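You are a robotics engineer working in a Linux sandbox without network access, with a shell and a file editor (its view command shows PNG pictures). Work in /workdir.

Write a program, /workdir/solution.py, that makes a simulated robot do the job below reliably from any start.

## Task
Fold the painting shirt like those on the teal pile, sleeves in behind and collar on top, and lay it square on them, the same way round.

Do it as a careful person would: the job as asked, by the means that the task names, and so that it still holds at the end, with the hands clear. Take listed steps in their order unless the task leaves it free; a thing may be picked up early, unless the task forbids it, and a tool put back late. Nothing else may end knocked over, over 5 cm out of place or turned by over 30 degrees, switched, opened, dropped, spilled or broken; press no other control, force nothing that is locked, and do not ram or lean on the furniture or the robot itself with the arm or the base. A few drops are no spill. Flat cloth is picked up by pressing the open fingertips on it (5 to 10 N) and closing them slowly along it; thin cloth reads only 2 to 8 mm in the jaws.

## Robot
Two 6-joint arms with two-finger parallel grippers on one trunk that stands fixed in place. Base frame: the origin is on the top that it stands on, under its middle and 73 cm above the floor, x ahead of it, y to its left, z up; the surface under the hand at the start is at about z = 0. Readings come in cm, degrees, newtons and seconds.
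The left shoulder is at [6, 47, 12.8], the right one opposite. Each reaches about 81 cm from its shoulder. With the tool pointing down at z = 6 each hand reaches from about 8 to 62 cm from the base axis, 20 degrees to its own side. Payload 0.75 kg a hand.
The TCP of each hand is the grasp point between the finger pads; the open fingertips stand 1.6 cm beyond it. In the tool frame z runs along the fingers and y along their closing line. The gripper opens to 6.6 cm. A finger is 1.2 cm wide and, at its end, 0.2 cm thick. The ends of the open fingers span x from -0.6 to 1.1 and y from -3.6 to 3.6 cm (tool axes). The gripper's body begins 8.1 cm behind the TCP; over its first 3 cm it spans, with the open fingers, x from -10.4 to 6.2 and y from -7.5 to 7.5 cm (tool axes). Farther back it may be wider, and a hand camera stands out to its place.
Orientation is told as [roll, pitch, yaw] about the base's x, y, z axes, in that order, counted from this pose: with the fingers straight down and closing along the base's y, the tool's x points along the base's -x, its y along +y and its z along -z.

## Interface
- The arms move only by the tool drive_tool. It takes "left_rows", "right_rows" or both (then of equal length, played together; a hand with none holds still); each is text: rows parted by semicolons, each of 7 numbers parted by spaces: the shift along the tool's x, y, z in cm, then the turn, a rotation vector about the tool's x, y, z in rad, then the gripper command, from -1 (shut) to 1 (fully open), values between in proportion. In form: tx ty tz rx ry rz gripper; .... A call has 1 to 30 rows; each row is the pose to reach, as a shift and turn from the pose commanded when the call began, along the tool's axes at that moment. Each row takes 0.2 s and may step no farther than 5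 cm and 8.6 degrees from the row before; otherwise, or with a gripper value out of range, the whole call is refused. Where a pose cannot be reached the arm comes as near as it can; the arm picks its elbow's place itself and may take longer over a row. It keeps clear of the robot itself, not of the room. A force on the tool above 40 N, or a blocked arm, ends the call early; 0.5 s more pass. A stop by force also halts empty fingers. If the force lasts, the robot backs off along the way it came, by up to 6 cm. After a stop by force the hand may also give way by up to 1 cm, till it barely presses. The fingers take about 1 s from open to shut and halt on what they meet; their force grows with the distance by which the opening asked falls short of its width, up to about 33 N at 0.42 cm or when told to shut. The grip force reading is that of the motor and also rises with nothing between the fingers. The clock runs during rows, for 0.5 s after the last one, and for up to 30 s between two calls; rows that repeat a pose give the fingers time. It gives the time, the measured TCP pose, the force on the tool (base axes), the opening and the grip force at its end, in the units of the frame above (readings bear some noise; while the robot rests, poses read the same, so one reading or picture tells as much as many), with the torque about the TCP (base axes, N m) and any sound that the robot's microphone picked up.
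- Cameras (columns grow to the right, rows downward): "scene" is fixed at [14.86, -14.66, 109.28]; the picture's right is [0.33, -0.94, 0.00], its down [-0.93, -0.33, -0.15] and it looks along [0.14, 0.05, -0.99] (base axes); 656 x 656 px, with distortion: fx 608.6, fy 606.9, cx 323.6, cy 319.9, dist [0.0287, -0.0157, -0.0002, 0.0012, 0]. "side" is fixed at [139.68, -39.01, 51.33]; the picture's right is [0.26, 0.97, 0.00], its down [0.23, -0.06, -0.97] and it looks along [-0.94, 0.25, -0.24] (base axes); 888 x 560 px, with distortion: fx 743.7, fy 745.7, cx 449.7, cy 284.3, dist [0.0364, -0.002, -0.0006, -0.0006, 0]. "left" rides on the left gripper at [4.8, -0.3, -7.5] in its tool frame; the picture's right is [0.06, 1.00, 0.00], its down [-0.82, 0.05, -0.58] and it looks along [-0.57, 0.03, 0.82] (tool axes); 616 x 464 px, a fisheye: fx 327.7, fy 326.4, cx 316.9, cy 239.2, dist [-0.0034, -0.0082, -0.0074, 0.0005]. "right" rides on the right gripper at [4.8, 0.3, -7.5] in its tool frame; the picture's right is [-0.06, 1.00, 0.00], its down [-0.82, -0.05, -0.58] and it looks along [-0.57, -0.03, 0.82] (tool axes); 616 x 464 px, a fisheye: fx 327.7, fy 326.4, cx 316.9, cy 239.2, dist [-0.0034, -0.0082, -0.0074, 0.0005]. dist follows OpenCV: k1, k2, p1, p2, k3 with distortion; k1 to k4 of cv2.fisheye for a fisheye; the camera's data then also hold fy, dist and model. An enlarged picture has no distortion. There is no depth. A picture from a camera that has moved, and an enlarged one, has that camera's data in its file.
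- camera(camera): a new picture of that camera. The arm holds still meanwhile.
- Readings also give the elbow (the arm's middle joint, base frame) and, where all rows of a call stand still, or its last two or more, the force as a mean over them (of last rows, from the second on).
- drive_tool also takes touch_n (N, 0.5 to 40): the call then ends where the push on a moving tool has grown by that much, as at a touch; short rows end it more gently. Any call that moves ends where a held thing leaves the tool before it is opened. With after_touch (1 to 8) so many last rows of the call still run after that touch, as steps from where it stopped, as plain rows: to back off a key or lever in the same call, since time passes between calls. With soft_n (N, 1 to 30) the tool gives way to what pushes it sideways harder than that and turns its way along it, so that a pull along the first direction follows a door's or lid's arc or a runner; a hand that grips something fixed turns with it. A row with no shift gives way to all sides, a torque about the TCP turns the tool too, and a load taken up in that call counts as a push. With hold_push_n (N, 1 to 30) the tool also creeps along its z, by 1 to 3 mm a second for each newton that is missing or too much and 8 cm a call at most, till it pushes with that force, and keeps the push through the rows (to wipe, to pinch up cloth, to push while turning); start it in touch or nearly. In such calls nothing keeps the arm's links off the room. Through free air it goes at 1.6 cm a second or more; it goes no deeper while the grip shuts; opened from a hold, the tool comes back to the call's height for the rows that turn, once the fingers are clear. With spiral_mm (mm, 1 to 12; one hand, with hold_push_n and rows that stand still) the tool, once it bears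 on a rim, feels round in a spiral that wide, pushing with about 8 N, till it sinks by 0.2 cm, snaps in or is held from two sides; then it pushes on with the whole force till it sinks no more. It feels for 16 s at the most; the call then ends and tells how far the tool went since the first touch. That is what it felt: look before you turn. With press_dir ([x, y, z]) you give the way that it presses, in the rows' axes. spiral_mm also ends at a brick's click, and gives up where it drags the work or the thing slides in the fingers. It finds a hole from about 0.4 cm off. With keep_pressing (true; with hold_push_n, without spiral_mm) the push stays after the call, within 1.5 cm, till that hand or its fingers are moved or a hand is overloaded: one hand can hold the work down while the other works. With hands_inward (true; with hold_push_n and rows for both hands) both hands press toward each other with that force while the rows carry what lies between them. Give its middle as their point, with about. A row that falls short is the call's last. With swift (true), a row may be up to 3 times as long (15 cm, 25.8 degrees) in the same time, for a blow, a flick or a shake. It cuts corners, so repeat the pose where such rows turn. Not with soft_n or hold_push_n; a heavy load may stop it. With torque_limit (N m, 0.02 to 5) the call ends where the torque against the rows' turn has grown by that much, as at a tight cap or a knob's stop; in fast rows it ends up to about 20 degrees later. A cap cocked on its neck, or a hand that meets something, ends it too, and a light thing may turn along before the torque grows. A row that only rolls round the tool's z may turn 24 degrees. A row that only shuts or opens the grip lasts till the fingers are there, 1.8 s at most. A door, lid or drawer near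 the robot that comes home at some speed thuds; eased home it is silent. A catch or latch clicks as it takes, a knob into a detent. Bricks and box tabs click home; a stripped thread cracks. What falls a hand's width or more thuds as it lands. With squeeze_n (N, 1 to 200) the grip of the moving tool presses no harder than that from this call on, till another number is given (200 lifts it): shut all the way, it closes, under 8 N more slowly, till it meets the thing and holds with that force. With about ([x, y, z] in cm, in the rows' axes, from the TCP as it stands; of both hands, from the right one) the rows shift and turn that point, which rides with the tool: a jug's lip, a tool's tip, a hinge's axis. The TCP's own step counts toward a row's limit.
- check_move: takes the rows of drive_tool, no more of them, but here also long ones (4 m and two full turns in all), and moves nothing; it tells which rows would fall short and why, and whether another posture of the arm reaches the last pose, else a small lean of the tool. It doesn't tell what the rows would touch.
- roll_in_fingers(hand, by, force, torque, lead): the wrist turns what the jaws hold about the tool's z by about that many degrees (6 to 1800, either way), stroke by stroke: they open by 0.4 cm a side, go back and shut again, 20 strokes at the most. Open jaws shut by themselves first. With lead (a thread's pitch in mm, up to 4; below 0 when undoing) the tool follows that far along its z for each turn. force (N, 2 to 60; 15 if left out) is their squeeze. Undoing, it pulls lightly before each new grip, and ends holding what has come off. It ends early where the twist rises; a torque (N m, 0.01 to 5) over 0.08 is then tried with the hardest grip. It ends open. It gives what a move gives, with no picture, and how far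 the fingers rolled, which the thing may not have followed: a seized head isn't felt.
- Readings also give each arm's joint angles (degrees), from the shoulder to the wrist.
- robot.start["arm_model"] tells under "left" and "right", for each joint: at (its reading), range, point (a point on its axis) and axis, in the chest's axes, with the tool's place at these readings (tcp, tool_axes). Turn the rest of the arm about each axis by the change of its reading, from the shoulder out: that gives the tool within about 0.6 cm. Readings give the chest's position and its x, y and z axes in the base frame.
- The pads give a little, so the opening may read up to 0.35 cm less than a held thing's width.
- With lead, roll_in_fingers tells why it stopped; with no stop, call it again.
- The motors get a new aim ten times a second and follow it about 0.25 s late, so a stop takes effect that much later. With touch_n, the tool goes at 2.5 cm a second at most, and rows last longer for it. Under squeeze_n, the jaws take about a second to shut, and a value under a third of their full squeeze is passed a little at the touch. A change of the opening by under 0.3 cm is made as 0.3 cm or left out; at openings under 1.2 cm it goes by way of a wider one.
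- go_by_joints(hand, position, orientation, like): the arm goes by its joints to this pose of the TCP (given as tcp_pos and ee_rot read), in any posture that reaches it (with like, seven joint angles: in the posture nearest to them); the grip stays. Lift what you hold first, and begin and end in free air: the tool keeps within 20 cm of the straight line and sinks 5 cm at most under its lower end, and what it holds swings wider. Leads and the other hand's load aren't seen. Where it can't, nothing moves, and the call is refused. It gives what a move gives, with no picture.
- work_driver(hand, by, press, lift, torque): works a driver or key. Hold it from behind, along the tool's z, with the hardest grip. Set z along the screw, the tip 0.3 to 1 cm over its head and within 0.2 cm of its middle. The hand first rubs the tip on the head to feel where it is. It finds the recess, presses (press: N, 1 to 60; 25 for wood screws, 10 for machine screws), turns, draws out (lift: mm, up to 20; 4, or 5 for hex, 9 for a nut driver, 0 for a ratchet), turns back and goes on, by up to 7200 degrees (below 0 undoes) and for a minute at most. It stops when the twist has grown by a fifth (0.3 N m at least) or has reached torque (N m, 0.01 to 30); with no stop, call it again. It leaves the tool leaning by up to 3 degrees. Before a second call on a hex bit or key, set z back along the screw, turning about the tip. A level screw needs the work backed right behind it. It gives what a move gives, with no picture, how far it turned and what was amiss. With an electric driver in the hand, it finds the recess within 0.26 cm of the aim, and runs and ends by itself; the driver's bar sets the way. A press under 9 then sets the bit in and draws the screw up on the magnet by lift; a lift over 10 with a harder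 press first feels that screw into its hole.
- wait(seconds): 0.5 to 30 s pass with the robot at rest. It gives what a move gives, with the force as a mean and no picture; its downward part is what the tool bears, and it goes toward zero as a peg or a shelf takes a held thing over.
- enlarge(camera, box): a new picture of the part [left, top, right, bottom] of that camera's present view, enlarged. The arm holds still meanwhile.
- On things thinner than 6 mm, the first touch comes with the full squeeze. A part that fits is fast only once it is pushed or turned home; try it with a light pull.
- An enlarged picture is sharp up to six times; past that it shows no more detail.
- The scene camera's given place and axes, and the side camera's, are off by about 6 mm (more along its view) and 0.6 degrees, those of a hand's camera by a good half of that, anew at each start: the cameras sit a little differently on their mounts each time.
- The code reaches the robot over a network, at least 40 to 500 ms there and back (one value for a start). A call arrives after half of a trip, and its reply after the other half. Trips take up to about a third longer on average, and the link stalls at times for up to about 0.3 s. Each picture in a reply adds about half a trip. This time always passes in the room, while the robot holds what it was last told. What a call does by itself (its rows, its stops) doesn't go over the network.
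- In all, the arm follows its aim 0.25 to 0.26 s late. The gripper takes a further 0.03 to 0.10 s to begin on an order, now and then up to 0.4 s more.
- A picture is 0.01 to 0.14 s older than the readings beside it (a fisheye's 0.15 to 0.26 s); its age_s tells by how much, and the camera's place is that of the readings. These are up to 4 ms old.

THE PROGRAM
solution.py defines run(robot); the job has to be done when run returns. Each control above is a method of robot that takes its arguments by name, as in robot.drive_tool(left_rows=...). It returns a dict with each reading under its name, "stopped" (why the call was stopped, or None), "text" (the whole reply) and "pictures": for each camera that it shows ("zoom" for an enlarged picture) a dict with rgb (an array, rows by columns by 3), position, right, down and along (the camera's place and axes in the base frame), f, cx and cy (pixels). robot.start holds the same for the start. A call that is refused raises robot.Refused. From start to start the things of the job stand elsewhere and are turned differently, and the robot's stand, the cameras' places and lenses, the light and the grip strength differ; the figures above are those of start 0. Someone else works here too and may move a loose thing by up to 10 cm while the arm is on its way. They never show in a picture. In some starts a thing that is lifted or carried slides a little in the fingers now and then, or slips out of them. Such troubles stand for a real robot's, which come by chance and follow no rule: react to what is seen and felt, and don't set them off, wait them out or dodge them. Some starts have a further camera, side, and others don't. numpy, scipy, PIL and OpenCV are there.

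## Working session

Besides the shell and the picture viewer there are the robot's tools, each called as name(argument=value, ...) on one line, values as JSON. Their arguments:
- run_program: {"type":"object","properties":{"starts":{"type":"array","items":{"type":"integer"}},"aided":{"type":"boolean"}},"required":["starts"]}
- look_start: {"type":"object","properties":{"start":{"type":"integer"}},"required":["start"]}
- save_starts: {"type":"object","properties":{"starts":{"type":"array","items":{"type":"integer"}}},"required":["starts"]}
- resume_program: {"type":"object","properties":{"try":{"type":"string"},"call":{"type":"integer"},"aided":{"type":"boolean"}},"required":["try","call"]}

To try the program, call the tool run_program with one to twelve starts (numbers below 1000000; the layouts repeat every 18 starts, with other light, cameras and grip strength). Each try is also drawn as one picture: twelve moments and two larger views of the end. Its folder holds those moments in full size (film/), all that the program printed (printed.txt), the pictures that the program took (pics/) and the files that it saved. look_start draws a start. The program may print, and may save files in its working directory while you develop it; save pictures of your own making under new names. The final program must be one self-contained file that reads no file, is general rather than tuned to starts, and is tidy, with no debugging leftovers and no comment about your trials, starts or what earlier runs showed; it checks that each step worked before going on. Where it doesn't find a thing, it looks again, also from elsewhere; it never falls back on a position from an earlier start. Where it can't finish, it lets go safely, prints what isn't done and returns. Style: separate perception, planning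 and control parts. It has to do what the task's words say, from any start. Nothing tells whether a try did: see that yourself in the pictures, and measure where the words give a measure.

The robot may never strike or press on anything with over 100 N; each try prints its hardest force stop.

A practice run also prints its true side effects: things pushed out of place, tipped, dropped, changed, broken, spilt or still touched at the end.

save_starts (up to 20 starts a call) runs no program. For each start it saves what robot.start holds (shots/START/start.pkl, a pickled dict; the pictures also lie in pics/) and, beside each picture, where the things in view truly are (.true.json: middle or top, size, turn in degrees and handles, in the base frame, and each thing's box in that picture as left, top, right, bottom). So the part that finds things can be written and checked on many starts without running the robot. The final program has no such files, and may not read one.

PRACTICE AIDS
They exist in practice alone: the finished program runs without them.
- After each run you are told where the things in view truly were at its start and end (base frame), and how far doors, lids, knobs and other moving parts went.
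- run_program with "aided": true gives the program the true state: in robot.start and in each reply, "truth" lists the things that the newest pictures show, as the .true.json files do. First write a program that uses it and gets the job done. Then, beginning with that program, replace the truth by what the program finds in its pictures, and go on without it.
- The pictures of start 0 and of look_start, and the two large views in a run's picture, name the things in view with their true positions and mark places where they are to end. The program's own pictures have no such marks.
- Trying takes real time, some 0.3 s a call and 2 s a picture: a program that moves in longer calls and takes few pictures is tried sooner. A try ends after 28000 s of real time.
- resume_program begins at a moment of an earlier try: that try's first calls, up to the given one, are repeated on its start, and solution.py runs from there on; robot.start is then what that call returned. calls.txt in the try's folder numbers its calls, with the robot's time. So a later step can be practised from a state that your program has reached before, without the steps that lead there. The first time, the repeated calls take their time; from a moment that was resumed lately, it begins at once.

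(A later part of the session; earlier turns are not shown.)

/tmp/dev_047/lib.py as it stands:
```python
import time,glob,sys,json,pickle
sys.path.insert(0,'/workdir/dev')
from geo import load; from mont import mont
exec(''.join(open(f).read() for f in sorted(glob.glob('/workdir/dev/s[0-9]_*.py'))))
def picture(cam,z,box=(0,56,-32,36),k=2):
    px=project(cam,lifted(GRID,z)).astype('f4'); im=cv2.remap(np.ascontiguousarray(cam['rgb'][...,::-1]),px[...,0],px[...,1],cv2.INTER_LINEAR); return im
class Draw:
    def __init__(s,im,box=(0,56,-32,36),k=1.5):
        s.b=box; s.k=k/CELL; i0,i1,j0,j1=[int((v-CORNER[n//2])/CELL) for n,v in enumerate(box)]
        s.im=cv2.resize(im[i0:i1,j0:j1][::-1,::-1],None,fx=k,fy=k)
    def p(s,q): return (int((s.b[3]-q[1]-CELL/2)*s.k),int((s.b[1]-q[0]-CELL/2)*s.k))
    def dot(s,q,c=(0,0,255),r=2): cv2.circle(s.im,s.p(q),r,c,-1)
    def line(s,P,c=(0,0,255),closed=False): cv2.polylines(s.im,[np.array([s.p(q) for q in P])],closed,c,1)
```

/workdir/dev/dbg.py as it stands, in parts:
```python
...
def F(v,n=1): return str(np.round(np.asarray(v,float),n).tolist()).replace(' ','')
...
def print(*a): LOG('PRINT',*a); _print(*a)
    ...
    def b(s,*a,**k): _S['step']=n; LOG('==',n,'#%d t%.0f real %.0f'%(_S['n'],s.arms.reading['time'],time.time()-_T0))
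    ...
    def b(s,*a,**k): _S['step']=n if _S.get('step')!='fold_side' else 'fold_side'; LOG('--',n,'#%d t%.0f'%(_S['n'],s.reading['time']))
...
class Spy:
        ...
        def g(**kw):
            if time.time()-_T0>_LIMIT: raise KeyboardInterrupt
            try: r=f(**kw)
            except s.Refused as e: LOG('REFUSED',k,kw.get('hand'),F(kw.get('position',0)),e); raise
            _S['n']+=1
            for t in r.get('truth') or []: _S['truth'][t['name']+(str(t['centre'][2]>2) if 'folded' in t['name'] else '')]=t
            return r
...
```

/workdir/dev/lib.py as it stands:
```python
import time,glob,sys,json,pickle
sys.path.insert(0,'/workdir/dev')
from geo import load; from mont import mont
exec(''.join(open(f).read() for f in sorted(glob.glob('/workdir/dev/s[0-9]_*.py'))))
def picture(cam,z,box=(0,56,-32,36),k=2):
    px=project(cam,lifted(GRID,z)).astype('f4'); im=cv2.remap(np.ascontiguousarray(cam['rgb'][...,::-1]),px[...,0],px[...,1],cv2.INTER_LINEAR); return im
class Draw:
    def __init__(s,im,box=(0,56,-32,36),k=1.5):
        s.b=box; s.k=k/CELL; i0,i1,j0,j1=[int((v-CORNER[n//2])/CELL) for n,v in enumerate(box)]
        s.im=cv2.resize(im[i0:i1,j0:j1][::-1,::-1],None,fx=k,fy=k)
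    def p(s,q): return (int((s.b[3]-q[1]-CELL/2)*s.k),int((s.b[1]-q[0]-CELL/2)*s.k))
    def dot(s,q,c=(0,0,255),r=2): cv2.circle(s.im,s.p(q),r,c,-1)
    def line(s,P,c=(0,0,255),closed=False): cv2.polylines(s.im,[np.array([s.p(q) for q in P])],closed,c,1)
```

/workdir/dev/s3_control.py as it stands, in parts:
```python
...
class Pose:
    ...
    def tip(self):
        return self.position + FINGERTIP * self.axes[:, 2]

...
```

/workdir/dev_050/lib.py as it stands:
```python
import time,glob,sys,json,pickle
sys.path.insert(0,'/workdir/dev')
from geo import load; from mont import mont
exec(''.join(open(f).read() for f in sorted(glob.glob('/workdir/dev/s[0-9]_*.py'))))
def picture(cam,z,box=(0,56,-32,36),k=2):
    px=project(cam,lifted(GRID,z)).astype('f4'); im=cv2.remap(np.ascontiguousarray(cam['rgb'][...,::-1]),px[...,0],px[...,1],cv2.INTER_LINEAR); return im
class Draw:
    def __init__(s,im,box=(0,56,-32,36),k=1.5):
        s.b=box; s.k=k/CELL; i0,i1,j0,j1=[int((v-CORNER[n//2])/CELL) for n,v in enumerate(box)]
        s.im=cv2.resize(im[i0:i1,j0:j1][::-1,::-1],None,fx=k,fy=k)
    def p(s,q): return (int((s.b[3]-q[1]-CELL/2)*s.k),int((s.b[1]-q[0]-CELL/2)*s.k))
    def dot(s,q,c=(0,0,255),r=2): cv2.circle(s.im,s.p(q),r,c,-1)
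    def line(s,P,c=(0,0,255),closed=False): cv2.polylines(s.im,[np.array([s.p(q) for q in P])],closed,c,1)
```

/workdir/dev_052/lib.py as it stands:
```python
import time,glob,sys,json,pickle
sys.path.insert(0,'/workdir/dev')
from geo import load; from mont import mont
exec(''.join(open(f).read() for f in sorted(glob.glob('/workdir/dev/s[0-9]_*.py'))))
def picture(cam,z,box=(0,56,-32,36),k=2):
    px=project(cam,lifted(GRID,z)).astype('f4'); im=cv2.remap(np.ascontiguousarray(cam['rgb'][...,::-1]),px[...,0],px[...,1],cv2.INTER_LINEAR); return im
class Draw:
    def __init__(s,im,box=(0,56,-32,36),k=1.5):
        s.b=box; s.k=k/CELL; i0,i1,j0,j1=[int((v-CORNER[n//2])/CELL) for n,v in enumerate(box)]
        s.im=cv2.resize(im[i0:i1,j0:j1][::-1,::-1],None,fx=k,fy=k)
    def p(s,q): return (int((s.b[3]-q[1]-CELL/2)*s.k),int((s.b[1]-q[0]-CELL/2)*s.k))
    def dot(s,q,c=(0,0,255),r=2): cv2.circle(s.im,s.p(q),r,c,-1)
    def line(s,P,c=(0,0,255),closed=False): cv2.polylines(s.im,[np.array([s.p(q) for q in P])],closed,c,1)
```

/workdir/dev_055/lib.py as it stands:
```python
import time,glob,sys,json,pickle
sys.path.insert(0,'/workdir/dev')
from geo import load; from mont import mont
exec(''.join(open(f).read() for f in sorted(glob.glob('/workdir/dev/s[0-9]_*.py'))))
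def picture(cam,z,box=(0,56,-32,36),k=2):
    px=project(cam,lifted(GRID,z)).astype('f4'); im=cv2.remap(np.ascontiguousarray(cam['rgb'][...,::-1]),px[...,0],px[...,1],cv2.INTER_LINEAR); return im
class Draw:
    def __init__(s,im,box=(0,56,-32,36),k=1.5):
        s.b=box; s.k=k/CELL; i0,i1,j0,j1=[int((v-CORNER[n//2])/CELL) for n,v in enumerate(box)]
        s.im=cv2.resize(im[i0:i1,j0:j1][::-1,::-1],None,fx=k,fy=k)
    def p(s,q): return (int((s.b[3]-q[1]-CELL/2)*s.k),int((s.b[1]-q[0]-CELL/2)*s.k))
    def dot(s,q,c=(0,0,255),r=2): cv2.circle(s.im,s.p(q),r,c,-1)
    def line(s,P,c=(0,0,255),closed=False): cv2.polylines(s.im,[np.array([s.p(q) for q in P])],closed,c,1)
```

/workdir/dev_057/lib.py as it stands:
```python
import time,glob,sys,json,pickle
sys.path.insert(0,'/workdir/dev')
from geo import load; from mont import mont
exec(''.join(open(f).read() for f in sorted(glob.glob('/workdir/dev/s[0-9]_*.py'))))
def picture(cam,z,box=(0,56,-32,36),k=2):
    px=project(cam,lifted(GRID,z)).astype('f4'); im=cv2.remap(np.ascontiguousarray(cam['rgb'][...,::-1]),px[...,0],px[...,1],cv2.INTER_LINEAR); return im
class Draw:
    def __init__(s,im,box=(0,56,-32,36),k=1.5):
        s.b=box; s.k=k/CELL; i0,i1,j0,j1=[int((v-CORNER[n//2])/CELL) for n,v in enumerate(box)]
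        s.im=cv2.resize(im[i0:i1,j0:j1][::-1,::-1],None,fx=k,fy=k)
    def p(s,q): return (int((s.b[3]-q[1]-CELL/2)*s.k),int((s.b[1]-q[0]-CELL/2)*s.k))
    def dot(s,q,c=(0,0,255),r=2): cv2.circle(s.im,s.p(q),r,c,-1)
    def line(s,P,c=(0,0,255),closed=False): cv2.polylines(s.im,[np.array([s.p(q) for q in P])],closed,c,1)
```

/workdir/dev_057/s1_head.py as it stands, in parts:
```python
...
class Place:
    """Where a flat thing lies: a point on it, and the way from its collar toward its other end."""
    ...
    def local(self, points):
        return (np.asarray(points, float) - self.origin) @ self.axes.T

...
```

```bash
cd /workdir
cp -r dev dev_058; for s in 12 13 14 15 16 17 18 19 20 21 22 23; do echo "### $s $(grep VARIANT runs/058_start$s/log.txt | awk '{print $3,$4,$NF}') $(tail -1 runs/058_start$s/log.txt)"; awk '/== lay_on_pile/{f=1} f&&/^stack|pinched|ONPILE|MISS|FINAL|on the pile|^PACKET/' runs/058_start$s/log.txt | sed 's/ cuffs\S*//; s/want\S* lean\S*//' | cut -c1-200 | head -12; done
```

```text
### 12 ((22.0, 8.5, 0.25 END #242 real 1698
PACKET [16.0,-12.4,26.4] [21.3,19.6] flower [4.3,0.1] length 0.68 width 0.29 sticking out 0.42 hollow 0.45 fold 0.08 off the middle 0.05 ridges 0.18 creased flower 0.78
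  pinched l[19.9,-2.0,0.3]  o0.52
  pinched r[26.4,-15.0,0.1]  o0.52
MISS [-0.3,-0.3] [0.44] ['[39.7,3.3,32.0]', '[40.7,3.2,32.0]'] REL mid[-5.5,0.1] hem[[-12.8,-3.9],[-11.8,5.8]] neck[-13.7,1.0] top14.5
MISS [0.7,0.2] [0.45] ['[39.7,3.3,32.0]', '[40.7,3.2,32.0]'] REL mid[-3.1,0.1] hem[[-11.3,-4.1],[-10.4,5.9]] neck[-13.2,0.8] top9.5
ONPILE [-0.5,-0.3,-1.2] REL mid[-0.3,-0.3] hem[[-8.7,-4.5],[-7.8,5.8]] neck[-11.6,0.7] top7.4 ['[39.7,3.3,32.0]', '[40.7,3.2,32.0]']
PACKET [40.3,3.1,29.8] [21.3,19.7] flower [4.4,0.1] length 0.66 width 0.32 sticking out 0.19 hollow 0.40 fold 0.03 off the middle 0.06 ridges 0.02 creased flower 0.75
CHECK the shirt doesn't lie neatly on the pile short of the fold -0.07 sticking out 0.15 length 0.66 width 0.32 ridges 0.02 creased flower 0.75
FINAL REL mid[-0.3,-0.1] hem[[-8.7,-4.4],[-7.8,5.9]] neck[-11.7,0.7] top7.3 [34.0,42.4,-17.0] home [33.1,43.0,-23.0]
### 13 ((22, 10.0, 0.25 END #262 real 1957
PACKET [16.2,-12.6,30.9] [21.9,19.7] flower [4.8,0.1] length 0.43 width 0.34 sticking out 0.32 hollow 0.61 fold 0.04 off the middle 0.03 ridges 0.72 creased flower 0.84
  pinched l[19.5,-1.5,0.3]  o0.20
  pinched r[27.0,-14.3,0.6]  o0.70
  pinched l[19.4,-1.2,0.6]  o0.39
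MISS [0.0,-0.4] [0.41] ['[40.9,4.1,30.0]', '[42.1,4.1,28.0]'] REL mid[-5.5,-0.1] hem[[-13.0,-5.4],[-13.4,4.9]] neck[-14.7,-0.3] top14.4
MISS [0.5,0.2] [0.42] ['[40.9,4.1,30.0]', '[42.1,4.1,28.0]'] REL mid[-2.7,-0.7] hem[[-10.9,-6.3],[-11.6,4.1]] neck[-13.0,-1.1] top9.8
ONPILE [-0.5,-1.0,3.8] REL mid[0.0,-1.3] hem[[-8.3,-7.0],[-9.1,3.5]] neck[-11.2,-2.3] top7.5 ['[40.9,4.1,30.0]', '[42.1,4.1,28.0]']
PACKET [41.9,3.1,33.0] [21.2,19.7] flower [4.7,0.1] length 0.72 width 0.32 sticking out 0.39 hollow 0.40 fold 0.12 off the middle 0.04 ridges 0.15 creased flower 0.76
CHECK the shirt doesn't lie neatly on the pile short of the fold -0.12 sticking out 0.30 length 0.72 width 0.32 ridges 0.15 creased flower 0.76
FINAL REL mid[-0.2,-0.1] hem[[-8.5,-5.8],[-9.3,4.8]] neck[-11.5,-1.0] top7.5 [31.6,40.3,-0.4] home [30.1,39.8,-7.4]
### 14 ((22.0, 8.5, 0.5 END #305 real 2063
PACKET [14.9,-11.5,27.6] [21.0,19.3] flower [5.2,-0.3] length 0.78 width 0.16 sticking out 0.15 hollow 0.42 fold 0.40 off the middle 0.14 ridges 0.44 creased flower 0.87
  pinched l[18.7,-1.3,1.1]  o0.37
  pinched r[25.1,-13.9,1.4]  o0.70
MISS [0.0,-0.4] [0.33] ['[38.0,4.9,31.0]', '[39.0,4.3,29.0]'] REL mid[-5.6,0.0] hem[[-14.0,-4.8],[-13.4,4.8]] neck[-14.1,0.5] top13.2
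MISS [0.5,-0.1] [0.32] ['[38.0,4.9,31.0]', '[39.0,4.3,29.0]'] REL mid[-3.0,-0.2] hem[[-11.9,-5.1],[-12.3,4.6]] neck[-13.4,0.1] top8.6
ONPILE [0.3,-0.5,1.0] REL mid[-0.0,-0.7] hem[[-8.7,-6.2],[-10.0,3.7]] neck[-10.5,-1.3] top7.4 ['[38.0,4.9,31.0]', '[39.1,4.3,29.0]']
PACKET [38.9,3.8,29.7] [20.8,19.6] flower [5.7,-0.1] length 0.87 width 0.30 sticking out 0.24 hollow 0.47 fold 0.68 off the middle 0.03 ridges 0.09 creased flower 0.78
CHECK the shirt doesn't lie neatly on the pile short of the fold -0.41 sticking out 0.19 length 0.87 width 0.30 ridges 0.09 creased flower 0.78
FINAL REL mid[-0.3,0.9] hem[[-9.2,-4.0],[-10.3,5.4]] neck[-11.0,0.7] top7.5 [34.4,38.2,8.6] home [34.5,38.8,14.6]
### 15 ((22, 10.0, 0.5 END #283 real 1817
PACKET [14.9,-11.4,27.2] [22.0,20.2] flower [5.2,-0.6] length 0.39 width 0.53 sticking out 0.42 hollow 0.54 fold 0.21 off the middle 0.32 ridges 0.50 creased flower 0.76
  pinched l[19.0,-1.1,0.9]  o0.60
  pinched r[25.8,-13.9,0.9]  o0.66
MISS [-0.3,0.2] [0.32] ['[39.3,6.2,30.0]', '[40.3,5.9,33.0]'] REL mid[-5.1,-1.4] hem[[-12.5,-6.7],[-13.0,3.9]] neck[-13.4,-3.4] top14.3
MISS [1.2,0.3] [0.4] ['[39.3,6.2,30.0]', '[40.3,5.9,33.0]'] REL mid[-2.9,-1.0] hem[[-11.6,-6.3],[-12.3,4.7]] neck[-13.3,-2.7] top8.9
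ONPILE [0.8,-1.2,10.0] REL mid[1.1,-1.3] hem[[-8.0,-6.5],[-9.0,4.7]] neck[-9.8,-3.5] top7.5 ['[39.3,6.2,30.0]', '[40.4,5.9,33.0]']
PACKET [40.9,5.6,41.1] [21.9,20.2] flower [5.9,-0.9] length 0.44 width 0.54 sticking out 1.13 hollow 0.57 fold 0.55 off the middle 0.45 ridges 0.83 creased flower 0.81
CHECK the shirt doesn't lie neatly on the pile short of the fold -0.50 sticking out 0.87 length 0.44 width 0.54 ridges 0.83 creased flower 0.81
FINAL REL mid[0.5,-1.4] hem[[-8.9,-6.1],[-9.3,4.6]] neck[-10.5,-3.1] top7.4 [33.5,37.1,-18.1] home [34.2,38.4,-21.1]
### 16 ((22.0, 8.5, 0.25
  _run(robot) END #516 real 3301
PACKET [15.5,-12.1,27.2] [21.9,19.7] flower [5.0,0.5] length 0.43 width 0.32 sticking out 0.37 hollow 0.53 fold 0.13 off the middle 0.23 ridges 0.33 creased flower 0.76
  pinched l[19.5,-1.1,0.3]  o0.13
  pinched r[26.2,-14.5,0.8]  o0.70
  pinched l[19.5,-1.0,0.5]  o0.13
  pinched l[19.5,-1.3,0.4]  o0.17
ONPILE [-30.5,3.3,-8.9] REL mid[-29.7,1.0] hem[[-38.8,-2.9],[-37.8,6.5]] neck[-40.9,3.0] top3.6 ['[40.7,2.9,28.0]', '[41.9,2.4,32.0]']
PACKET [15.1,-12.1,25.9] [22.1,19.9] flower [5.2,0.3] length 0.35 width 0.41 sticking out 0.30 hollow 0.55 fold 0.16 off the middle 0.17 ridges 0.26 creased flower 0.68
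  pinched l[19.4,-1.3,0.3]  o0.13
  pinched r[25.9,-14.8,0.7]  o0.63
  pinched l[19.7,-1.1,0.5]  o0.15
  pinched l[19.4,-1.0,0.4]  o0.15
ONPILE [-30.7,3.4,-10.4] REL mid[-29.9,1.1] hem[[-39.3,-2.3],[-37.8,7.0]] neck[-41.1,3.6] top3.5 ['[40.7,2.9,28.0]', '[41.9,2.4,32.0]']
### 17 ((22, 10.0, 0.25 END #277 real 1962
PACKET [13.8,-11.4,19.9] [21.0,18.8] flower [4.8,0.0] length 0.80 width 0.04 sticking out 0.31 hollow 0.58 fold 0.23 off the middle 0.01 ridges 0.28 creased flower 1.11
  pinched l[18.9,-2.3,0.5]  o0.59
  pinched r[23.5,-14.6,1.1]  o0.65
MISS [-0.2,-0.3] [0.27,0.21] ['[40.5,-2.2,14.0]', '[41.3,-1.8,14.0]'] REL mid[-5.6,-0.1] hem[[-13.9,-4.9],[-13.8,3.5]] neck[-14.7,-0.2] top13.7
MISS [0.5,-0.1] [0.32] ['[40.5,-2.2,14.0]', '[41.3,-1.8,14.0]'] REL mid[-3.3,-0.3] hem[[-12.3,-5.0],[-13.0,3.4]] neck[-13.8,-0.2] top9.2
ONPILE [-0.3,0.1,-2.1] REL mid[-0.5,-0.5] hem[[-9.7,-5.0],[-10.8,3.3]] neck[-11.5,-0.2] top8.3 ['[40.5,-2.2,14.0]', '[41.3,-1.8,14.0]']
PACKET [40.9,-2.2,16.5] [21.5,19.3] flower [5.1,-0.1] length 0.58 width 0.18 sticking out 0.28 hollow 0.42 fold 0.24 off the middle 0.07 ridges 0.24 creased flower 0.88
CHECK the shirt doesn't lie neatly on the pile short of the fold -0.02 sticking out 0.22 length 0.58 width 0.18 ridges 0.24 creased flower 0.88
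FINAL REL mid[-0.6,-0.3] hem[[-9.8,-4.9],[-11.0,3.3]] neck[-11.6,-0.2] top8.3 [35.2,43.9,10.4] home [35.8,44.9,0.4]
### 18 ((22.0, 8.5, 0.5 END #309 real 2274
PACKET [13.9,-10.5,23.0] [21.7,18.2] flower [5.4,-0.7] length 0.50 width 0.29 sticking out 0.30 hollow 0.44 fold 0.36 off the middle 0.37 ridges 0.55 creased flower 0.85
  pinched l[18.9,-1.2,1.3]  o0.62
  pinched r[24.0,-12.9,0.4]  o0.64
MISS [-0.5,0.7] [0.36] ['[38.2,4.4,25.0]', '[39.4,4.1,24.0]'] REL mid[-5.7,-1.0] hem[[-13.8,-3.2],[-12.7,3.2]] neck[-14.4,-1.8] top14.7
MISS [0.7,0.0] [0.31] ['[38.2,4.4,25.0]', '[39.4,4.1,24.0]'] REL mid[-3.2,-0.0] hem[[-12.4,-2.3],[-11.5,4.1]] neck[-13.6,-1.2] top10.1
ONPILE [-0.5,-0.1,0.7] REL mid[-0.5,-0.3] hem[[-9.9,-2.4],[-9.0,4.1]] neck[-11.4,-1.2] top7.8 ['[38.2,4.4,25.0]', '[39.4,4.1,23.0]']
PACKET [38.7,3.5,27.1] [20.6,18.9] flower [5.4,-1.4] length 0.96 width 0.01 sticking out 0.17 hollow 0.42 fold 0.58 off the middle 0.71 ridges 0.31 creased flower 0.97
CHECK the shirt doesn't lie neatly on the pile short of the fold -0.33 sticking out 0.13 length 0.96 width 0.01 ridges 0.31 creased flower 0.97
FINAL REL mid[-2.1,2.3] hem[[-11.4,-0.3],[-10.8,6.3]] neck[-12.8,0.9] top7.7 [32.7,46.4,10.2] home [34.1,47.0,15.2]
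### 19 ((22, 10.0, 0.5 END #238 real 1724
PACKET [14.5,-11.1,34.5] [21.4,18.7] flower [4.3,-0.2] length 0.64 width 0.10 sticking out 0.66 hollow 0.36 fold 0.10 off the middle 0.12 ridges 0.94 creased flower 0.83
  pinched l[17.0,-0.1,0.7]  o0.50
  pinched r[24.9,-11.8,1.1]  o0.53
MISS [-0.4,-0.6] [0.35] ['[37.7,7.6,42.0]', '[39.1,6.4,38.0]'] REL mid[-5.3,-0.1] hem[[-12.4,-2.6],[-10.8,9.4]] neck[-13.5,-0.6] top14.2
MISS [1.2,0.6] [0.38] ['[37.7,7.6,42.0]', '[39.1,6.4,38.0]'] REL mid[-3.7,-0.2] hem[[-11.8,-2.9],[-10.2,9.1]] neck[-13.3,-1.0] top9.3
ONPILE [0.6,-1.0,6.2] REL mid[0.5,-0.7] hem[[-7.9,-3.3],[-6.2,8.9]] neck[-10.3,-1.8] top7.4 ['[37.7,7.6,42.0]', '[39.1,6.4,38.0]']
PACKET [39.5,6.4,42.9] [21.3,20.6] flower [4.8,-1.1] length 0.68 width 0.73 sticking out 0.33 hollow 0.44 fold 0.17 off the middle 0.54 ridges 1.27 creased flower 0.91
CHECK the shirt doesn't lie neatly on the pile short of the fold -0.40 sticking out 0.25 length 0.68 width 0.73 ridges 1.27 creased flower 0.91
FINAL REL mid[-0.2,2.7] hem[[-8.5,-0.1],[-7.4,12.1]] neck[-11.3,1.1] top7.4 [31.4,48.2,-21.3] home [31.0,47.9,-7.3]
### 20 ((22.0, 8.5, 0.25 END #465 real 3054
PACKET [14.3,-12.0,30.5] [22.0,18.7] flower [5.1,-0.5] length 0.38 width 0.10 sticking out 0.32 hollow 0.59 fold 0.15 off the middle 0.26 ridges 0.19 creased flower 0.79
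  pinched l[17.8,-1.4,0.7]  o0.45
  pinched r[24.9,-13.3,1.0]  o0.72
MISS [-0.4,-0.2] [0.29] ['[40.4,5.7,33.0]', '[41.3,5.3,35.0]'] REL mid[-5.6,-0.3] hem[[-12.4,-2.8],[-12.5,2.6]] neck[-13.4,-1.6] top14.0
MISS [1.1,0.0] [0.32] ['[40.4,5.7,33.0]', '[41.3,5.3,35.0]'] REL mid[-3.5,-0.1] hem[[-11.1,-3.1],[-11.2,2.3]] neck[-13.1,-2.2] top8.9
ONPILE [0.2,-1.1,8.3] REL mid[-0.3,-0.8] hem[[-8.3,-3.7],[-8.6,1.7]] neck[-11.4,-3.4] top7.6 ['[40.8,5.7,34.0]', '[41.6,5.4,36.0]']
PACKET [41.3,4.6,46.7] [21.4,19.4] flower [5.4,-1.1] length 0.63 width 0.19 sticking out 1.22 hollow 0.61 fold 0.41 off the middle 0.55 ridges 0.15 creased flower 0.79
CHECK the shirt doesn't lie neatly on the pile short of the fold -0.39 sticking out 0.94 length 0.63 width 0.19 ridges 0.15 creased flower 0.79
FINAL REL mid[-0.6,-0.4] hem[[-8.5,-3.1],[-8.7,2.1]] neck[-11.8,-2.5] top7.6 [29.9,43.9,-7.4] home [30.9,42.9,-11.4]
### 21 ((22, 10.0, 0.25 END #247 real 1702
PACKET [15.7,-12.9,33.2] [21.4,17.7] flower [4.9,-0.7] length 0.63 width 0.49 sticking out 0.32 hollow 0.34 fold 0.21 off the middle 0.34 ridges 0.91 creased flower 0.78
  pinched l[18.8,-2.7,0.4]  o0.46
  pinched r[25.9,-13.4,0.8]  o0.48
MISS [0.0,-0.3] [0.4] ['[40.2,5.0,39.0]', '[40.6,4.4,41.0]'] REL mid[-5.5,0.0] hem[[-12.0,-2.7],[-13.1,3.4]] neck[-14.5,-1.1] top13.7
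MISS [0.6,0.2] [0.41] ['[40.2,5.0,39.0]', '[40.7,4.4,41.0]'] REL mid[-3.0,-0.1] hem[[-10.3,-3.1],[-11.8,3.1]] neck[-13.2,-1.5] top9.2
ONPILE [-0.4,-0.6,6.0] REL mid[-0.5,-0.3] hem[[-8.4,-3.1],[-9.6,3.2]] neck[-11.5,-1.9] top7.3 ['[40.2,5.0,39.0]', '[40.7,4.4,41.0]']
PACKET [40.2,3.8,45.5] [21.2,18.4] flower [5.1,-0.9] length 0.71 width 0.20 sticking out 0.70 hollow 0.48 fold 0.31 off the middle 0.45 ridges 0.99 creased flower 0.84
CHECK the shirt doesn't lie neatly on the pile short of the fold -0.15 sticking out 0.54 length 0.71 width 0.20 ridges 0.99 creased flower 0.84
FINAL REL mid[-0.8,0.4] hem[[-8.5,-2.1],[-9.7,3.9]] neck[-11.8,-0.7] top7.3 [38.5,34.8,-8.8] home [38.8,34.1,-4.8]
### 22 ((22.0, 8.5, 0.5 END #464 real 2524
PACKET [16.0,-12.6,36.0] [20.9,19.1] flower [5.9,-1.2] length 0.82 width 0.08 sticking out 0.21 hollow 0.41 fold 0.75 off the middle 0.61 ridges 1.00 creased flower 0.73
  pinched l[17.9,-1.4,0.2]  o0.39
  pinched r[26.3,-13.3,1.1]  o0.62
MISS [-0.2,-0.4] [0.31] ['[39.7,3.5,30.0]', '[41.1,3.5,30.0]'] REL mid[-5.5,0.6] hem[[-13.3,0.5],[-13.4,5.6]] neck[-13.9,0.7] top15.1
MISS [1.1,-0.2] [0.32] ['[39.7,3.5,30.0]', '[41.1,3.5,30.0]'] REL mid[-3.4,0.3] hem[[-12.5,-0.1],[-12.7,4.9]] neck[-13.4,-0.0] top10.5
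ONPILE [-0.4,-0.6,2.7] REL mid[-0.3,-0.7] hem[[-9.8,-1.2],[-10.0,3.9]] neck[-10.8,-1.4] top7.4 ['[39.7,3.5,30.0]', '[41.1,3.5,30.0]']
PACKET [40.3,3.5,30.8] [21.0,18.9] flower [6.3,-0.7] length 0.79 width 0.01 sticking out 0.35 hollow 0.39 fold 0.90 off the middle 0.37 ridges 0.09 creased flower 0.73
CHECK the shirt doesn't lie neatly on the pile short of the fold -0.22 sticking out 0.27 length 0.79 width 0.01 ridges 0.09 creased flower 0.73
FINAL REL mid[-1.1,1.3] hem[[-10.5,0.6],[-10.9,5.6]] neck[-11.5,0.3] top7.3 [28.3,38.8,-14.0] home [30.3,38.9,-1.0]
### 23 ((22, 10.0, 0.5 END #277 real 1960
PACKET [15.2,-14.2,28.4] [21.7,18.1] flower [5.2,-0.7] length 0.49 width 0.33 sticking out 0.36 hollow 0.57 fold 0.24 off the middle 0.34 ridges 0.41 creased flower 0.76
  pinched l[19.3,-4.3,1.7]  o0.54
  pinched r[25.4,-15.6,0.6]  o0.68
MISS [-0.3,0.4] [0.37] ['[37.2,2.6,30.0]', '[38.4,2.3,31.0]'] REL mid[-5.5,-0.6] hem[[-13.5,-2.6],[-13.3,4.0]] neck[-14.3,-1.8] top14.1
MISS [0.4,-0.1] [0.27] ['[37.2,2.6,30.0]', '[38.4,2.3,31.0]'] REL mid[-2.7,-0.2] hem[[-11.6,-2.4],[-11.7,4.4]] neck[-12.9,-1.6] top9.6
ONPILE [0.4,-0.5,2.8] REL mid[0.3,-0.3] hem[[-9.1,-2.0],[-8.5,4.9]] neck[-10.4,-1.1] top7.7 ['[37.2,2.6,30.0]', '[38.4,2.3,31.0]']
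PACKET [37.9,1.5,32.4] [21.0,18.6] flower [5.9,-1.0] length 0.80 width 0.11 sticking out 0.39 hollow 0.41 fold 0.73 off the middle 0.52 ridges 0.10 creased flower 0.89
CHECK the shirt doesn't lie neatly on the pile short of the fold -0.71 sticking out 0.30 length 0.80 width 0.11 ridges 0.10 creased flower 0.89
FINAL REL mid[-0.2,1.3] hem[[-9.5,-0.9],[-9.2,6.1]] neck[-11.0,0.1] top7.7 [29.8,33.2,-6.3] home [28.3,33.9,-9.3]
```

```bash
cd /workdir; S=1.0 C=4 B=20,58,-16,24 python3 dev/b.py 058 laid 0
```

```text
(no output)
```

View /workdir/dev/m1.png

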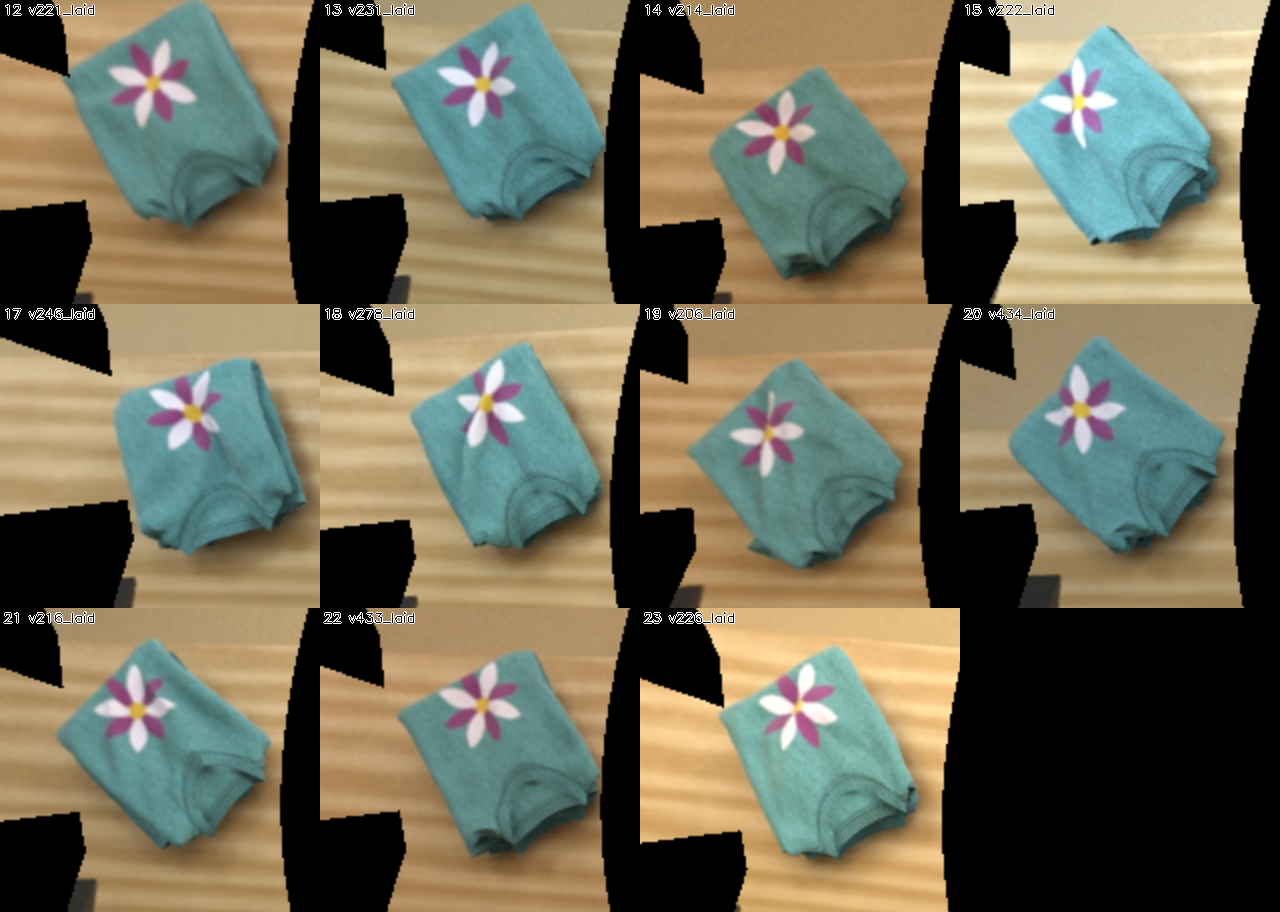

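```bash
cd /workdir; cat > dev/t17.py <<'E'
"""each push: felt height, heights on the way, shear of the pile before/after"""
from lib import *
import re,ast
A=ast.literal_eval
for d in sorted(glob.glob(f'/workdir/runs/{sys.argv[1]}_start*'),key=lambda d:int(d.split('start')[1])):
    T=open(d+'/log.txt').read(); L=T.splitlines(); print('##',d.split('start')[1],re.search(r'VARIANT.*?(\S+)$',T,re.M)[1])
    def shear(l):
        m=re.search(r"\['(\[.*?\])', '(\[.*?\])'\]",l)
        if m: b,t=A(m[1]),A(m[2]); return np.array([*Place(np.array(b[:2]),b[2]).local(t[:2]),t[2]-b[2]]),b
    last=None
    for i,l in enumerate(L):
        if l.startswith(('stack','box')) and shear(l): last=shear(l)
        if l.startswith('pushes') and 'None' not in l:
            j=next((j for j in range(i+1,len(L)) if L[j].startswith(('stack','box'))),None)
            if j is None: continue
            dr=[x for x in L[i:j] if 'drive #' in x]; g=lambda x:(A(re.search(r'tip(\S+)',x)[1]),A(re.search(r' F(\S+)',x)[1]))
            k=[n for n,x in enumerate(dr) if ' 3.0 ' in x]
            if not k: continue
            k=k[0]; now=shear(L[j]); t0=g(dr[k])[0]
            print('  ',l[7:].split('|')[0].split('->')[0].ljust(30),'at',np.round(t0[:2]).astype(int),'felt %.1f'%t0[2],'z',[g(x)[0][2] for x in dr[k+2:k+5] if g(x)[0][2]<4],'F',[int(np.linalg.norm(g(x)[1][:2])) for x in dr[k+3:k+4]],'dshear',(now[0]-last[0]).round(1),'STOP' if any('stopped' in x for x in dr) else '')
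E
cd dev; python3 t17.py 058
```

```text
## 12 0.25
   l20 w-90 s0 l26 t46 c-2.3      at [36 56] felt 1.0 z [1.4, 1.4, 1.1] F [8] dshear [ 0.3 -1.5 -2. ] 
   l20 w-90 s0 l10 t-25 c3.1      at [29 32] felt 1.0 z [1.2, 1.1] F [8] dshear [0.4 0.9 1. ] 
   l20 w-90 s0 l10 t9 c-1.2       at [33 23] felt 0.8 z [1.1, 0.9] F [10] dshear [-0.5 -0.8 -1. ] 
   r28 w90 s0 l20 t-12 c0.8       at [46 -8] felt -0.1 z [-0.0, 0.2] F [18] dshear [0.5 1.  0. ] 
   l20 w90 s1 l24 t-26 c1.4       at [34  7] felt 1.0 z [1.4, 1.3] F [7] dshear [-0.3 -0.2  1. ] 
## 13 0.25
   l20 w-90 s2 l38 t38 c-1.3      at [30 53] felt 1.2 z [1.5, 1.4] F [8] dshear [ 0.1 -0.8 -3. ] 
   l20 w-90 s-2 l23 t6 c-0.3      at [27 35] felt 1.2 z [1.5, 1.3] F [8] dshear [-0.7 -0.6  1. ] 
   r20 w90 s0 l9 t-27 c3.9        at [48 -8] felt 0.3 z [0.4, 0.6] F [12] dshear [ 1.  2. -4.] 
   l20 w-90 s-3 l9 t16 c-2.5      at [34 23] felt 0.6 z [0.8, 0.7] F [8] dshear [-0.4 -0.9  1. ] 
   r35 w90 s0 l24 t-14 c0.8       at [48 -8] felt 0.4 z [0.5, 1.9] F [8] dshear [0.4 2.2 2. ] 
   l20 w90 s0 l8 t22 c-3.9        at [40 12] felt 0.6 z [0.8, 1.0] F [12] dshear [-0.4 -0.4 -1. ] 
   l20 w90 s1 l8 t-28 c4.3        at [35 19] felt 0.7 z [0.9, 1.0] F [7] dshear [ 0.1 -0.1  1. ] 
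## 14 0.5
   l20 w-90 s0 l14 t-24 c2.3      at [33 52] felt 1.0 z [1.7, 1.4] F [8] dshear [-0.2 -2.  -3. ] 
   l20 w-90 s1 l24 t38 c-2.1      at [35 39] felt 1.0 z [1.5, 1.4] F [8] dshear [-0.4 -0.1 -2. ] 
   r20 w90 s0 l15 t-36 c3.1       at [43 -9] felt 1.1 z [1.7, 1.6] F [16] dshear [0.5 1.1 0. ] 
   l20 w90 s2 l22 t39 c-2.3       at [36  4] felt 0.7 z [1.3, 2.7] F [21] dshear [-0.8  4.8 13. ] 
   l20 w-90 s0 l6 t22 c-4.6       at [33 47] felt 1.2 z [1.7, 1.6] F [7] dshear [ 1.  -3.3 12. ] 
   l20 w90 s2 l10 t-11 c1.4       at [46 19] felt 0.8 z [1.3, 1.2] F [10] dshear [-0.3 -0.2 -3. ] 
   l20 w-90 s0 l4 t11 c-3.1       at [30 49] felt 1.2 z [1.8, 1.6] F [6] dshear [ 0.3 -0.   2. ] 
   l20 w90 s0 l3 t5 c-2.3         at [46 24] felt 0.7 z [1.1, 1.8] F [16] dshear [0.1 0.2 0. ] 
   l20 w-90 s0 l3 t11 c-4.6       at [28 44] felt 1.4 z [2.0, 1.8] F [7] dshear [ 0.1 -0.5  0. ] 
   l20 w90 s2 l8 t-17 c2.7        at [46 22] felt 0.6 z [1.0, 1.6] F [12] dshear [-0.4  1.1 -7. ] 
   l20 w-180 s-1 l4 t3 c-0.9      at [54 40] felt 0.5 z [1.1, 0.9] F [12] dshear [-1. -0. -2.] 
## 15 0.5
   l20 w-90 s4 l36 t48 c-1.7      at [37 51] felt 0.9 z [1.5, 1.4] F [8] dshear [ 0.8 -1.   0. ] 
   l20 w-90 s-1 l21 t19 c-1.2     at [31 36] felt 1.1 z [1.7, 1.4] F [9] dshear [-0.7 -0.6  0. ] 
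   r20 w90 s0 l14 t-32 c3.1       at [47 -6] felt 0.6 z [1.1, 1.0] F [15] dshear [ 0.3  1.3 -5. ] 
   l15 w90 s0 l20 t-12 c0.8       at [36  4] felt 0.6 z [1.0, 2.0] F [15] dshear [-0.5  1.5  0. ] 
   l20 w-90 s0 l15 t18 c-1.5      at [44 46] felt 0.7 z [1.2, 1.1] F [8] dshear [ 1.3 -2.5  3. ] 
   l15 w90 s0 l10 t25 c-3.1       at [40  7] felt 0.6 z [1.2, 1.4] F [9] dshear [0.1 2.  3. ] 
   l20 w90 s3 l10 t-35 c4.4       at [37 15] felt 0.6 z [1.1, 1.4] F [8] dshear [-0.7  0.3 -2. ] 
   l20 w-180 s0 l3 t0 c-0.0       at [50 31] felt 0.3 z [0.9, 0.7] F [13] dshear [-1.2 -0.1  0. ] 
## 16 0.25
   l20 w-90 s-2 l39 t22 c-0.7     at [28 54] felt 1.5 z [1.8, 1.8, 1.8] F [2] dshear [-0.4 -2.3  0. ] STOP
   l20 w-90 s0 l15 t-45 c3.9      at [31 43] felt 1.2 z [1.5, 1.5] F [8] dshear [0.4 0.4 1. ] 
   l20 w-90 s-4 l14 t24 c-2.2     at [37 28] felt 0.7 z [0.9, 1.0] F [10] dshear [-0.3  0.4  0. ] 
   r20 w90 s0 l18 t-22 c1.5       at [47 -8] felt 0.6 z [0.9, 0.9] F [16] dshear [ 0.4  1.5 -3. ] 
   l15 w90 s0 l23 t5 c-0.3        at [38  6] felt 0.6 z [0.7, 0.8] F [7] dshear [-0.   0.1 -2. ] 
## 17 0.25
   l20 w-90 s-2 l47 t15 c-0.4     at [35 58] felt 0.9 z [1.1, 1.6, 1.6] F [1] dshear [-0.4 -1.5 -4. ] STOP
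   l20 w-90 s0 l15 t-36 c3.1      at [35 37] felt 1.1 z [1.1, 1.4] F [7] dshear [0.2 0.6 1. ] 
   l20 w-90 s0 l4 t-8 c2.3        at [44 21] felt 0.2 z [0.5, 0.5] F [9] dshear [-0.   0.2 -1. ] 
   l20 w-90 s0 l8 t9 c-1.5        at [40 17] felt 0.3 z [0.3, 0.6] F [10] dshear [0.2 0.7 1. ] 
   r20 w90 s0 l21 t-13 c0.8       at [ 44 -15] felt 0.9 z [1.1, 1.1] F [18] dshear [-0.1 -0.2 -1. ] 
   r35 w90 s0 l4 t5 c-1.5         at [39  4] felt 1.3 z [1.3, 1.4] F [17] dshear [0. 0. 1.] 
   l20 w90 s1 l24 t7 c-0.4        at [38  8] felt 0.8 z [1.0, 1.0] F [7] dshear [0.2 0.8 0. ] 
## 18 0.5
   l20 w-90 s0 l18 t-22 c1.5      at [32 60] felt 0.8 z [1.2, 1.3] F [7] dshear [-0.1 -1.6 -4. ] 
   l20 w-90 s-1 l27 t28 c-1.3     at [35 42] felt 0.9 z [1.4, 1.2] F [8] dshear [-0.2 -0.2  0. ] 
   r20 w90 s0 l20 t-35 c2.3       at [43 -9] felt 0.2 z [0.6, 0.7] F [17] dshear [-0.1  1.9  1. ] 
   l20 w90 s3 l27 t41 c-2.0       at [35  8] felt 0.6 z [1.1, 1.8] F [14] dshear [-0.3  2.   8. ] 
   l15 w-180 s1 l7 t13 c-2.3      at [56 50] felt 0.1 z [0.6, 0.6] F [10] dshear [-0.5 -0.3  1. ] 
## 19 0.5
   l20 w-90 s-1 l44 t38 c-1.1     at [31 61] felt 0.9 z [1.6, 1.3] F [7] dshear [ 0.   0.4 -4. ] 
   l20 w-90 s-1 l21 t18 c-1.1     at [27 37] felt 1.2 z [1.7, 1.5] F [7] dshear [-0.8 -2.  -3. ] 
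   r20 w90 s0 l14 t-32 c3.1       at [46 -5] felt 0.8 z [1.2, 1.2] F [13] dshear [1.  2.4 0. ] 
   l20 w90 s2 l30 t-6 c0.2        at [35  6] felt 0.7 z [1.2, 1.7, 1.6] F [9] dshear [-1.  2.  5.] 
   l20 w-180 s-3 l6 t6 c-1.3      at [51 42] felt 0.4 z [0.9, 0.9] F [9] dshear [-0.  -0.1  0. ] 
## 20 0.25
   l20 w-90 s0 l40 t42 c-1.4      at [32 56] felt 1.0 z [1.4, 1.3] F [7] dshear [ 0.2 -0.3  1. ] 
   l20 w-90 s-1 l23 t6 c-0.3      at [27 36] felt 1.0 z [1.5, 1.2] F [9] dshear [-0.6 -0.6 -2. ] 
   r20 w90 s0 l6 t-25 c5.4        at [47 -8] felt 0.8 z [0.8, 1.0] F [11] dshear [ 0.3  1.  -3. ] 
   r35 w90 s0 l14 t0 c-0.0        at [44 -4] felt 1.2 z [1.3, 1.8] F [5] dshear [0.  0.1 0. ] 
   l15 w90 s1 l24 t-35 c1.9       at [37  7] felt 0.1 z [0.4, 0.4] F [6] dshear [-0.  -0.5 -2. ] 
## 21 0.25
   l20 w-90 s-4 l34 t27 c-1.0     at [39 47] felt 1.0 z [1.3, 1.1] F [6] dshear [ 0.1 -0.3  0. ] 
   l15 w-180 s0 l9 t-5 c0.8       at [54 27] felt 0.2 z [0.4, 0.3] F [10] dshear [-0.7 -0.5  0. ] 
   l20 w-90 s-4 l17 t2 c-0.2      at [27 30] felt 0.8 z [1.0, 0.9] F [7] dshear [-0.4  0.2 -1. ] 
   r20 w90 s0 l16 t-59 c4.6       at [46 -9] felt 0.6 z [0.7, 0.8] F [13] dshear [ 0.3  0.3 -1. ] 
   l20 w90 s-1 l17 t6 c-0.5       at [34  5] felt 0.8 z [0.9, 1.7] F [7] dshear [0.  0.9 0. ] 
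   l20 w90 s-1 l4 t-7 c2.1        at [35 19] felt 0.8 z [1.0, 1.0] F [6] dshear [ 0.1 -0.1 -1. ] 
## 22 0.5
   l20 w-90 s0 l36 t33 c-1.2      at [29 52] felt 1.3 z [1.8, 1.7] F [7] dshear [ 0.1 -1.5  2. ] 
   l20 w-90 s0 l12 t-29 c3.1      at [32 38] felt 1.0 z [1.5, 1.5] F [8] dshear [-0.1  0.4 -1. ] 
   l20 w-90 s-1 l11 t28 c-3.2     at [32 28] felt 1.1 z [1.6, 1.6] F [8] dshear [-0.4 -0.3  1. ] 
   r20 w90 s0 l8 t-22 c3.9        at [46 -5] felt 0.8 z [1.1, 2.0] F [12] dshear [ 0.6  2.4 -8. ] 
   l20 w-90 s-1 l11 t9 c-1.0      at [31 25] felt 0.8 z [1.2, 1.2] F [7] dshear [-0.  -1.9  3. ] 
   r20 w90 s0 l16 t-10 c0.8       at [46 -8] felt 0.8 z [1.2, 1.3] F [17] dshear [0.4 1.8 2. ] 
   l15 w90 s2 l20 t-16 c1.0       at [36  6] felt 0.2 z [0.6, 1.4] F [18] dshear [-1.1  2.   0. ] 
   l20 w-180 s-3 l5 t13 c-3.1     at [49 35] felt 0.3 z [0.7, 0.8] F [9] dshear [-0.2 -0.5  1. ] 
## 23 0.5
   l20 w-90 s4 l32 t46 c-1.8      at [29 47] felt 1.4 z [2.0, 1.9] F [7] dshear [0.4 0.1 0. ] 
   l20 w-90 s1 l23 t15 c-0.9      at [27 34] felt 1.3 z [1.7, 1.6] F [8] dshear [-0.5 -0.9 -2. ] 
   r20 w90 s0 l18 t-11 c0.8       at [ 44 -10] felt 0.4 z [0.9, 1.0] F [16] dshear [0.2 1.1 0. ] 
   r20 w90 s0 l3 t-2 c0.8         at [35  4] felt 0.4 z [0.7, 1.0] F [14] dshear [ 0.   0.1 -1. ] 
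   l15 w90 s2 l17 t-29 c2.3       at [33  5] felt 0.6 z [1.2, 1.4] F [13] dshear [-0.8  1.3  1. ] 
   l20 w-90 s0 l6 t11 c-2.3       at [33 45] felt 1.2 z [1.7, 1.8] F [7] dshear [ 0.5 -2.4  4. ] 
   l20 w90 s2 l6 t9 c-1.9         at [28 15] felt 0.6 z [1.2, 1.1] F [8] dshear [0.2 0.1 0. ] 
```

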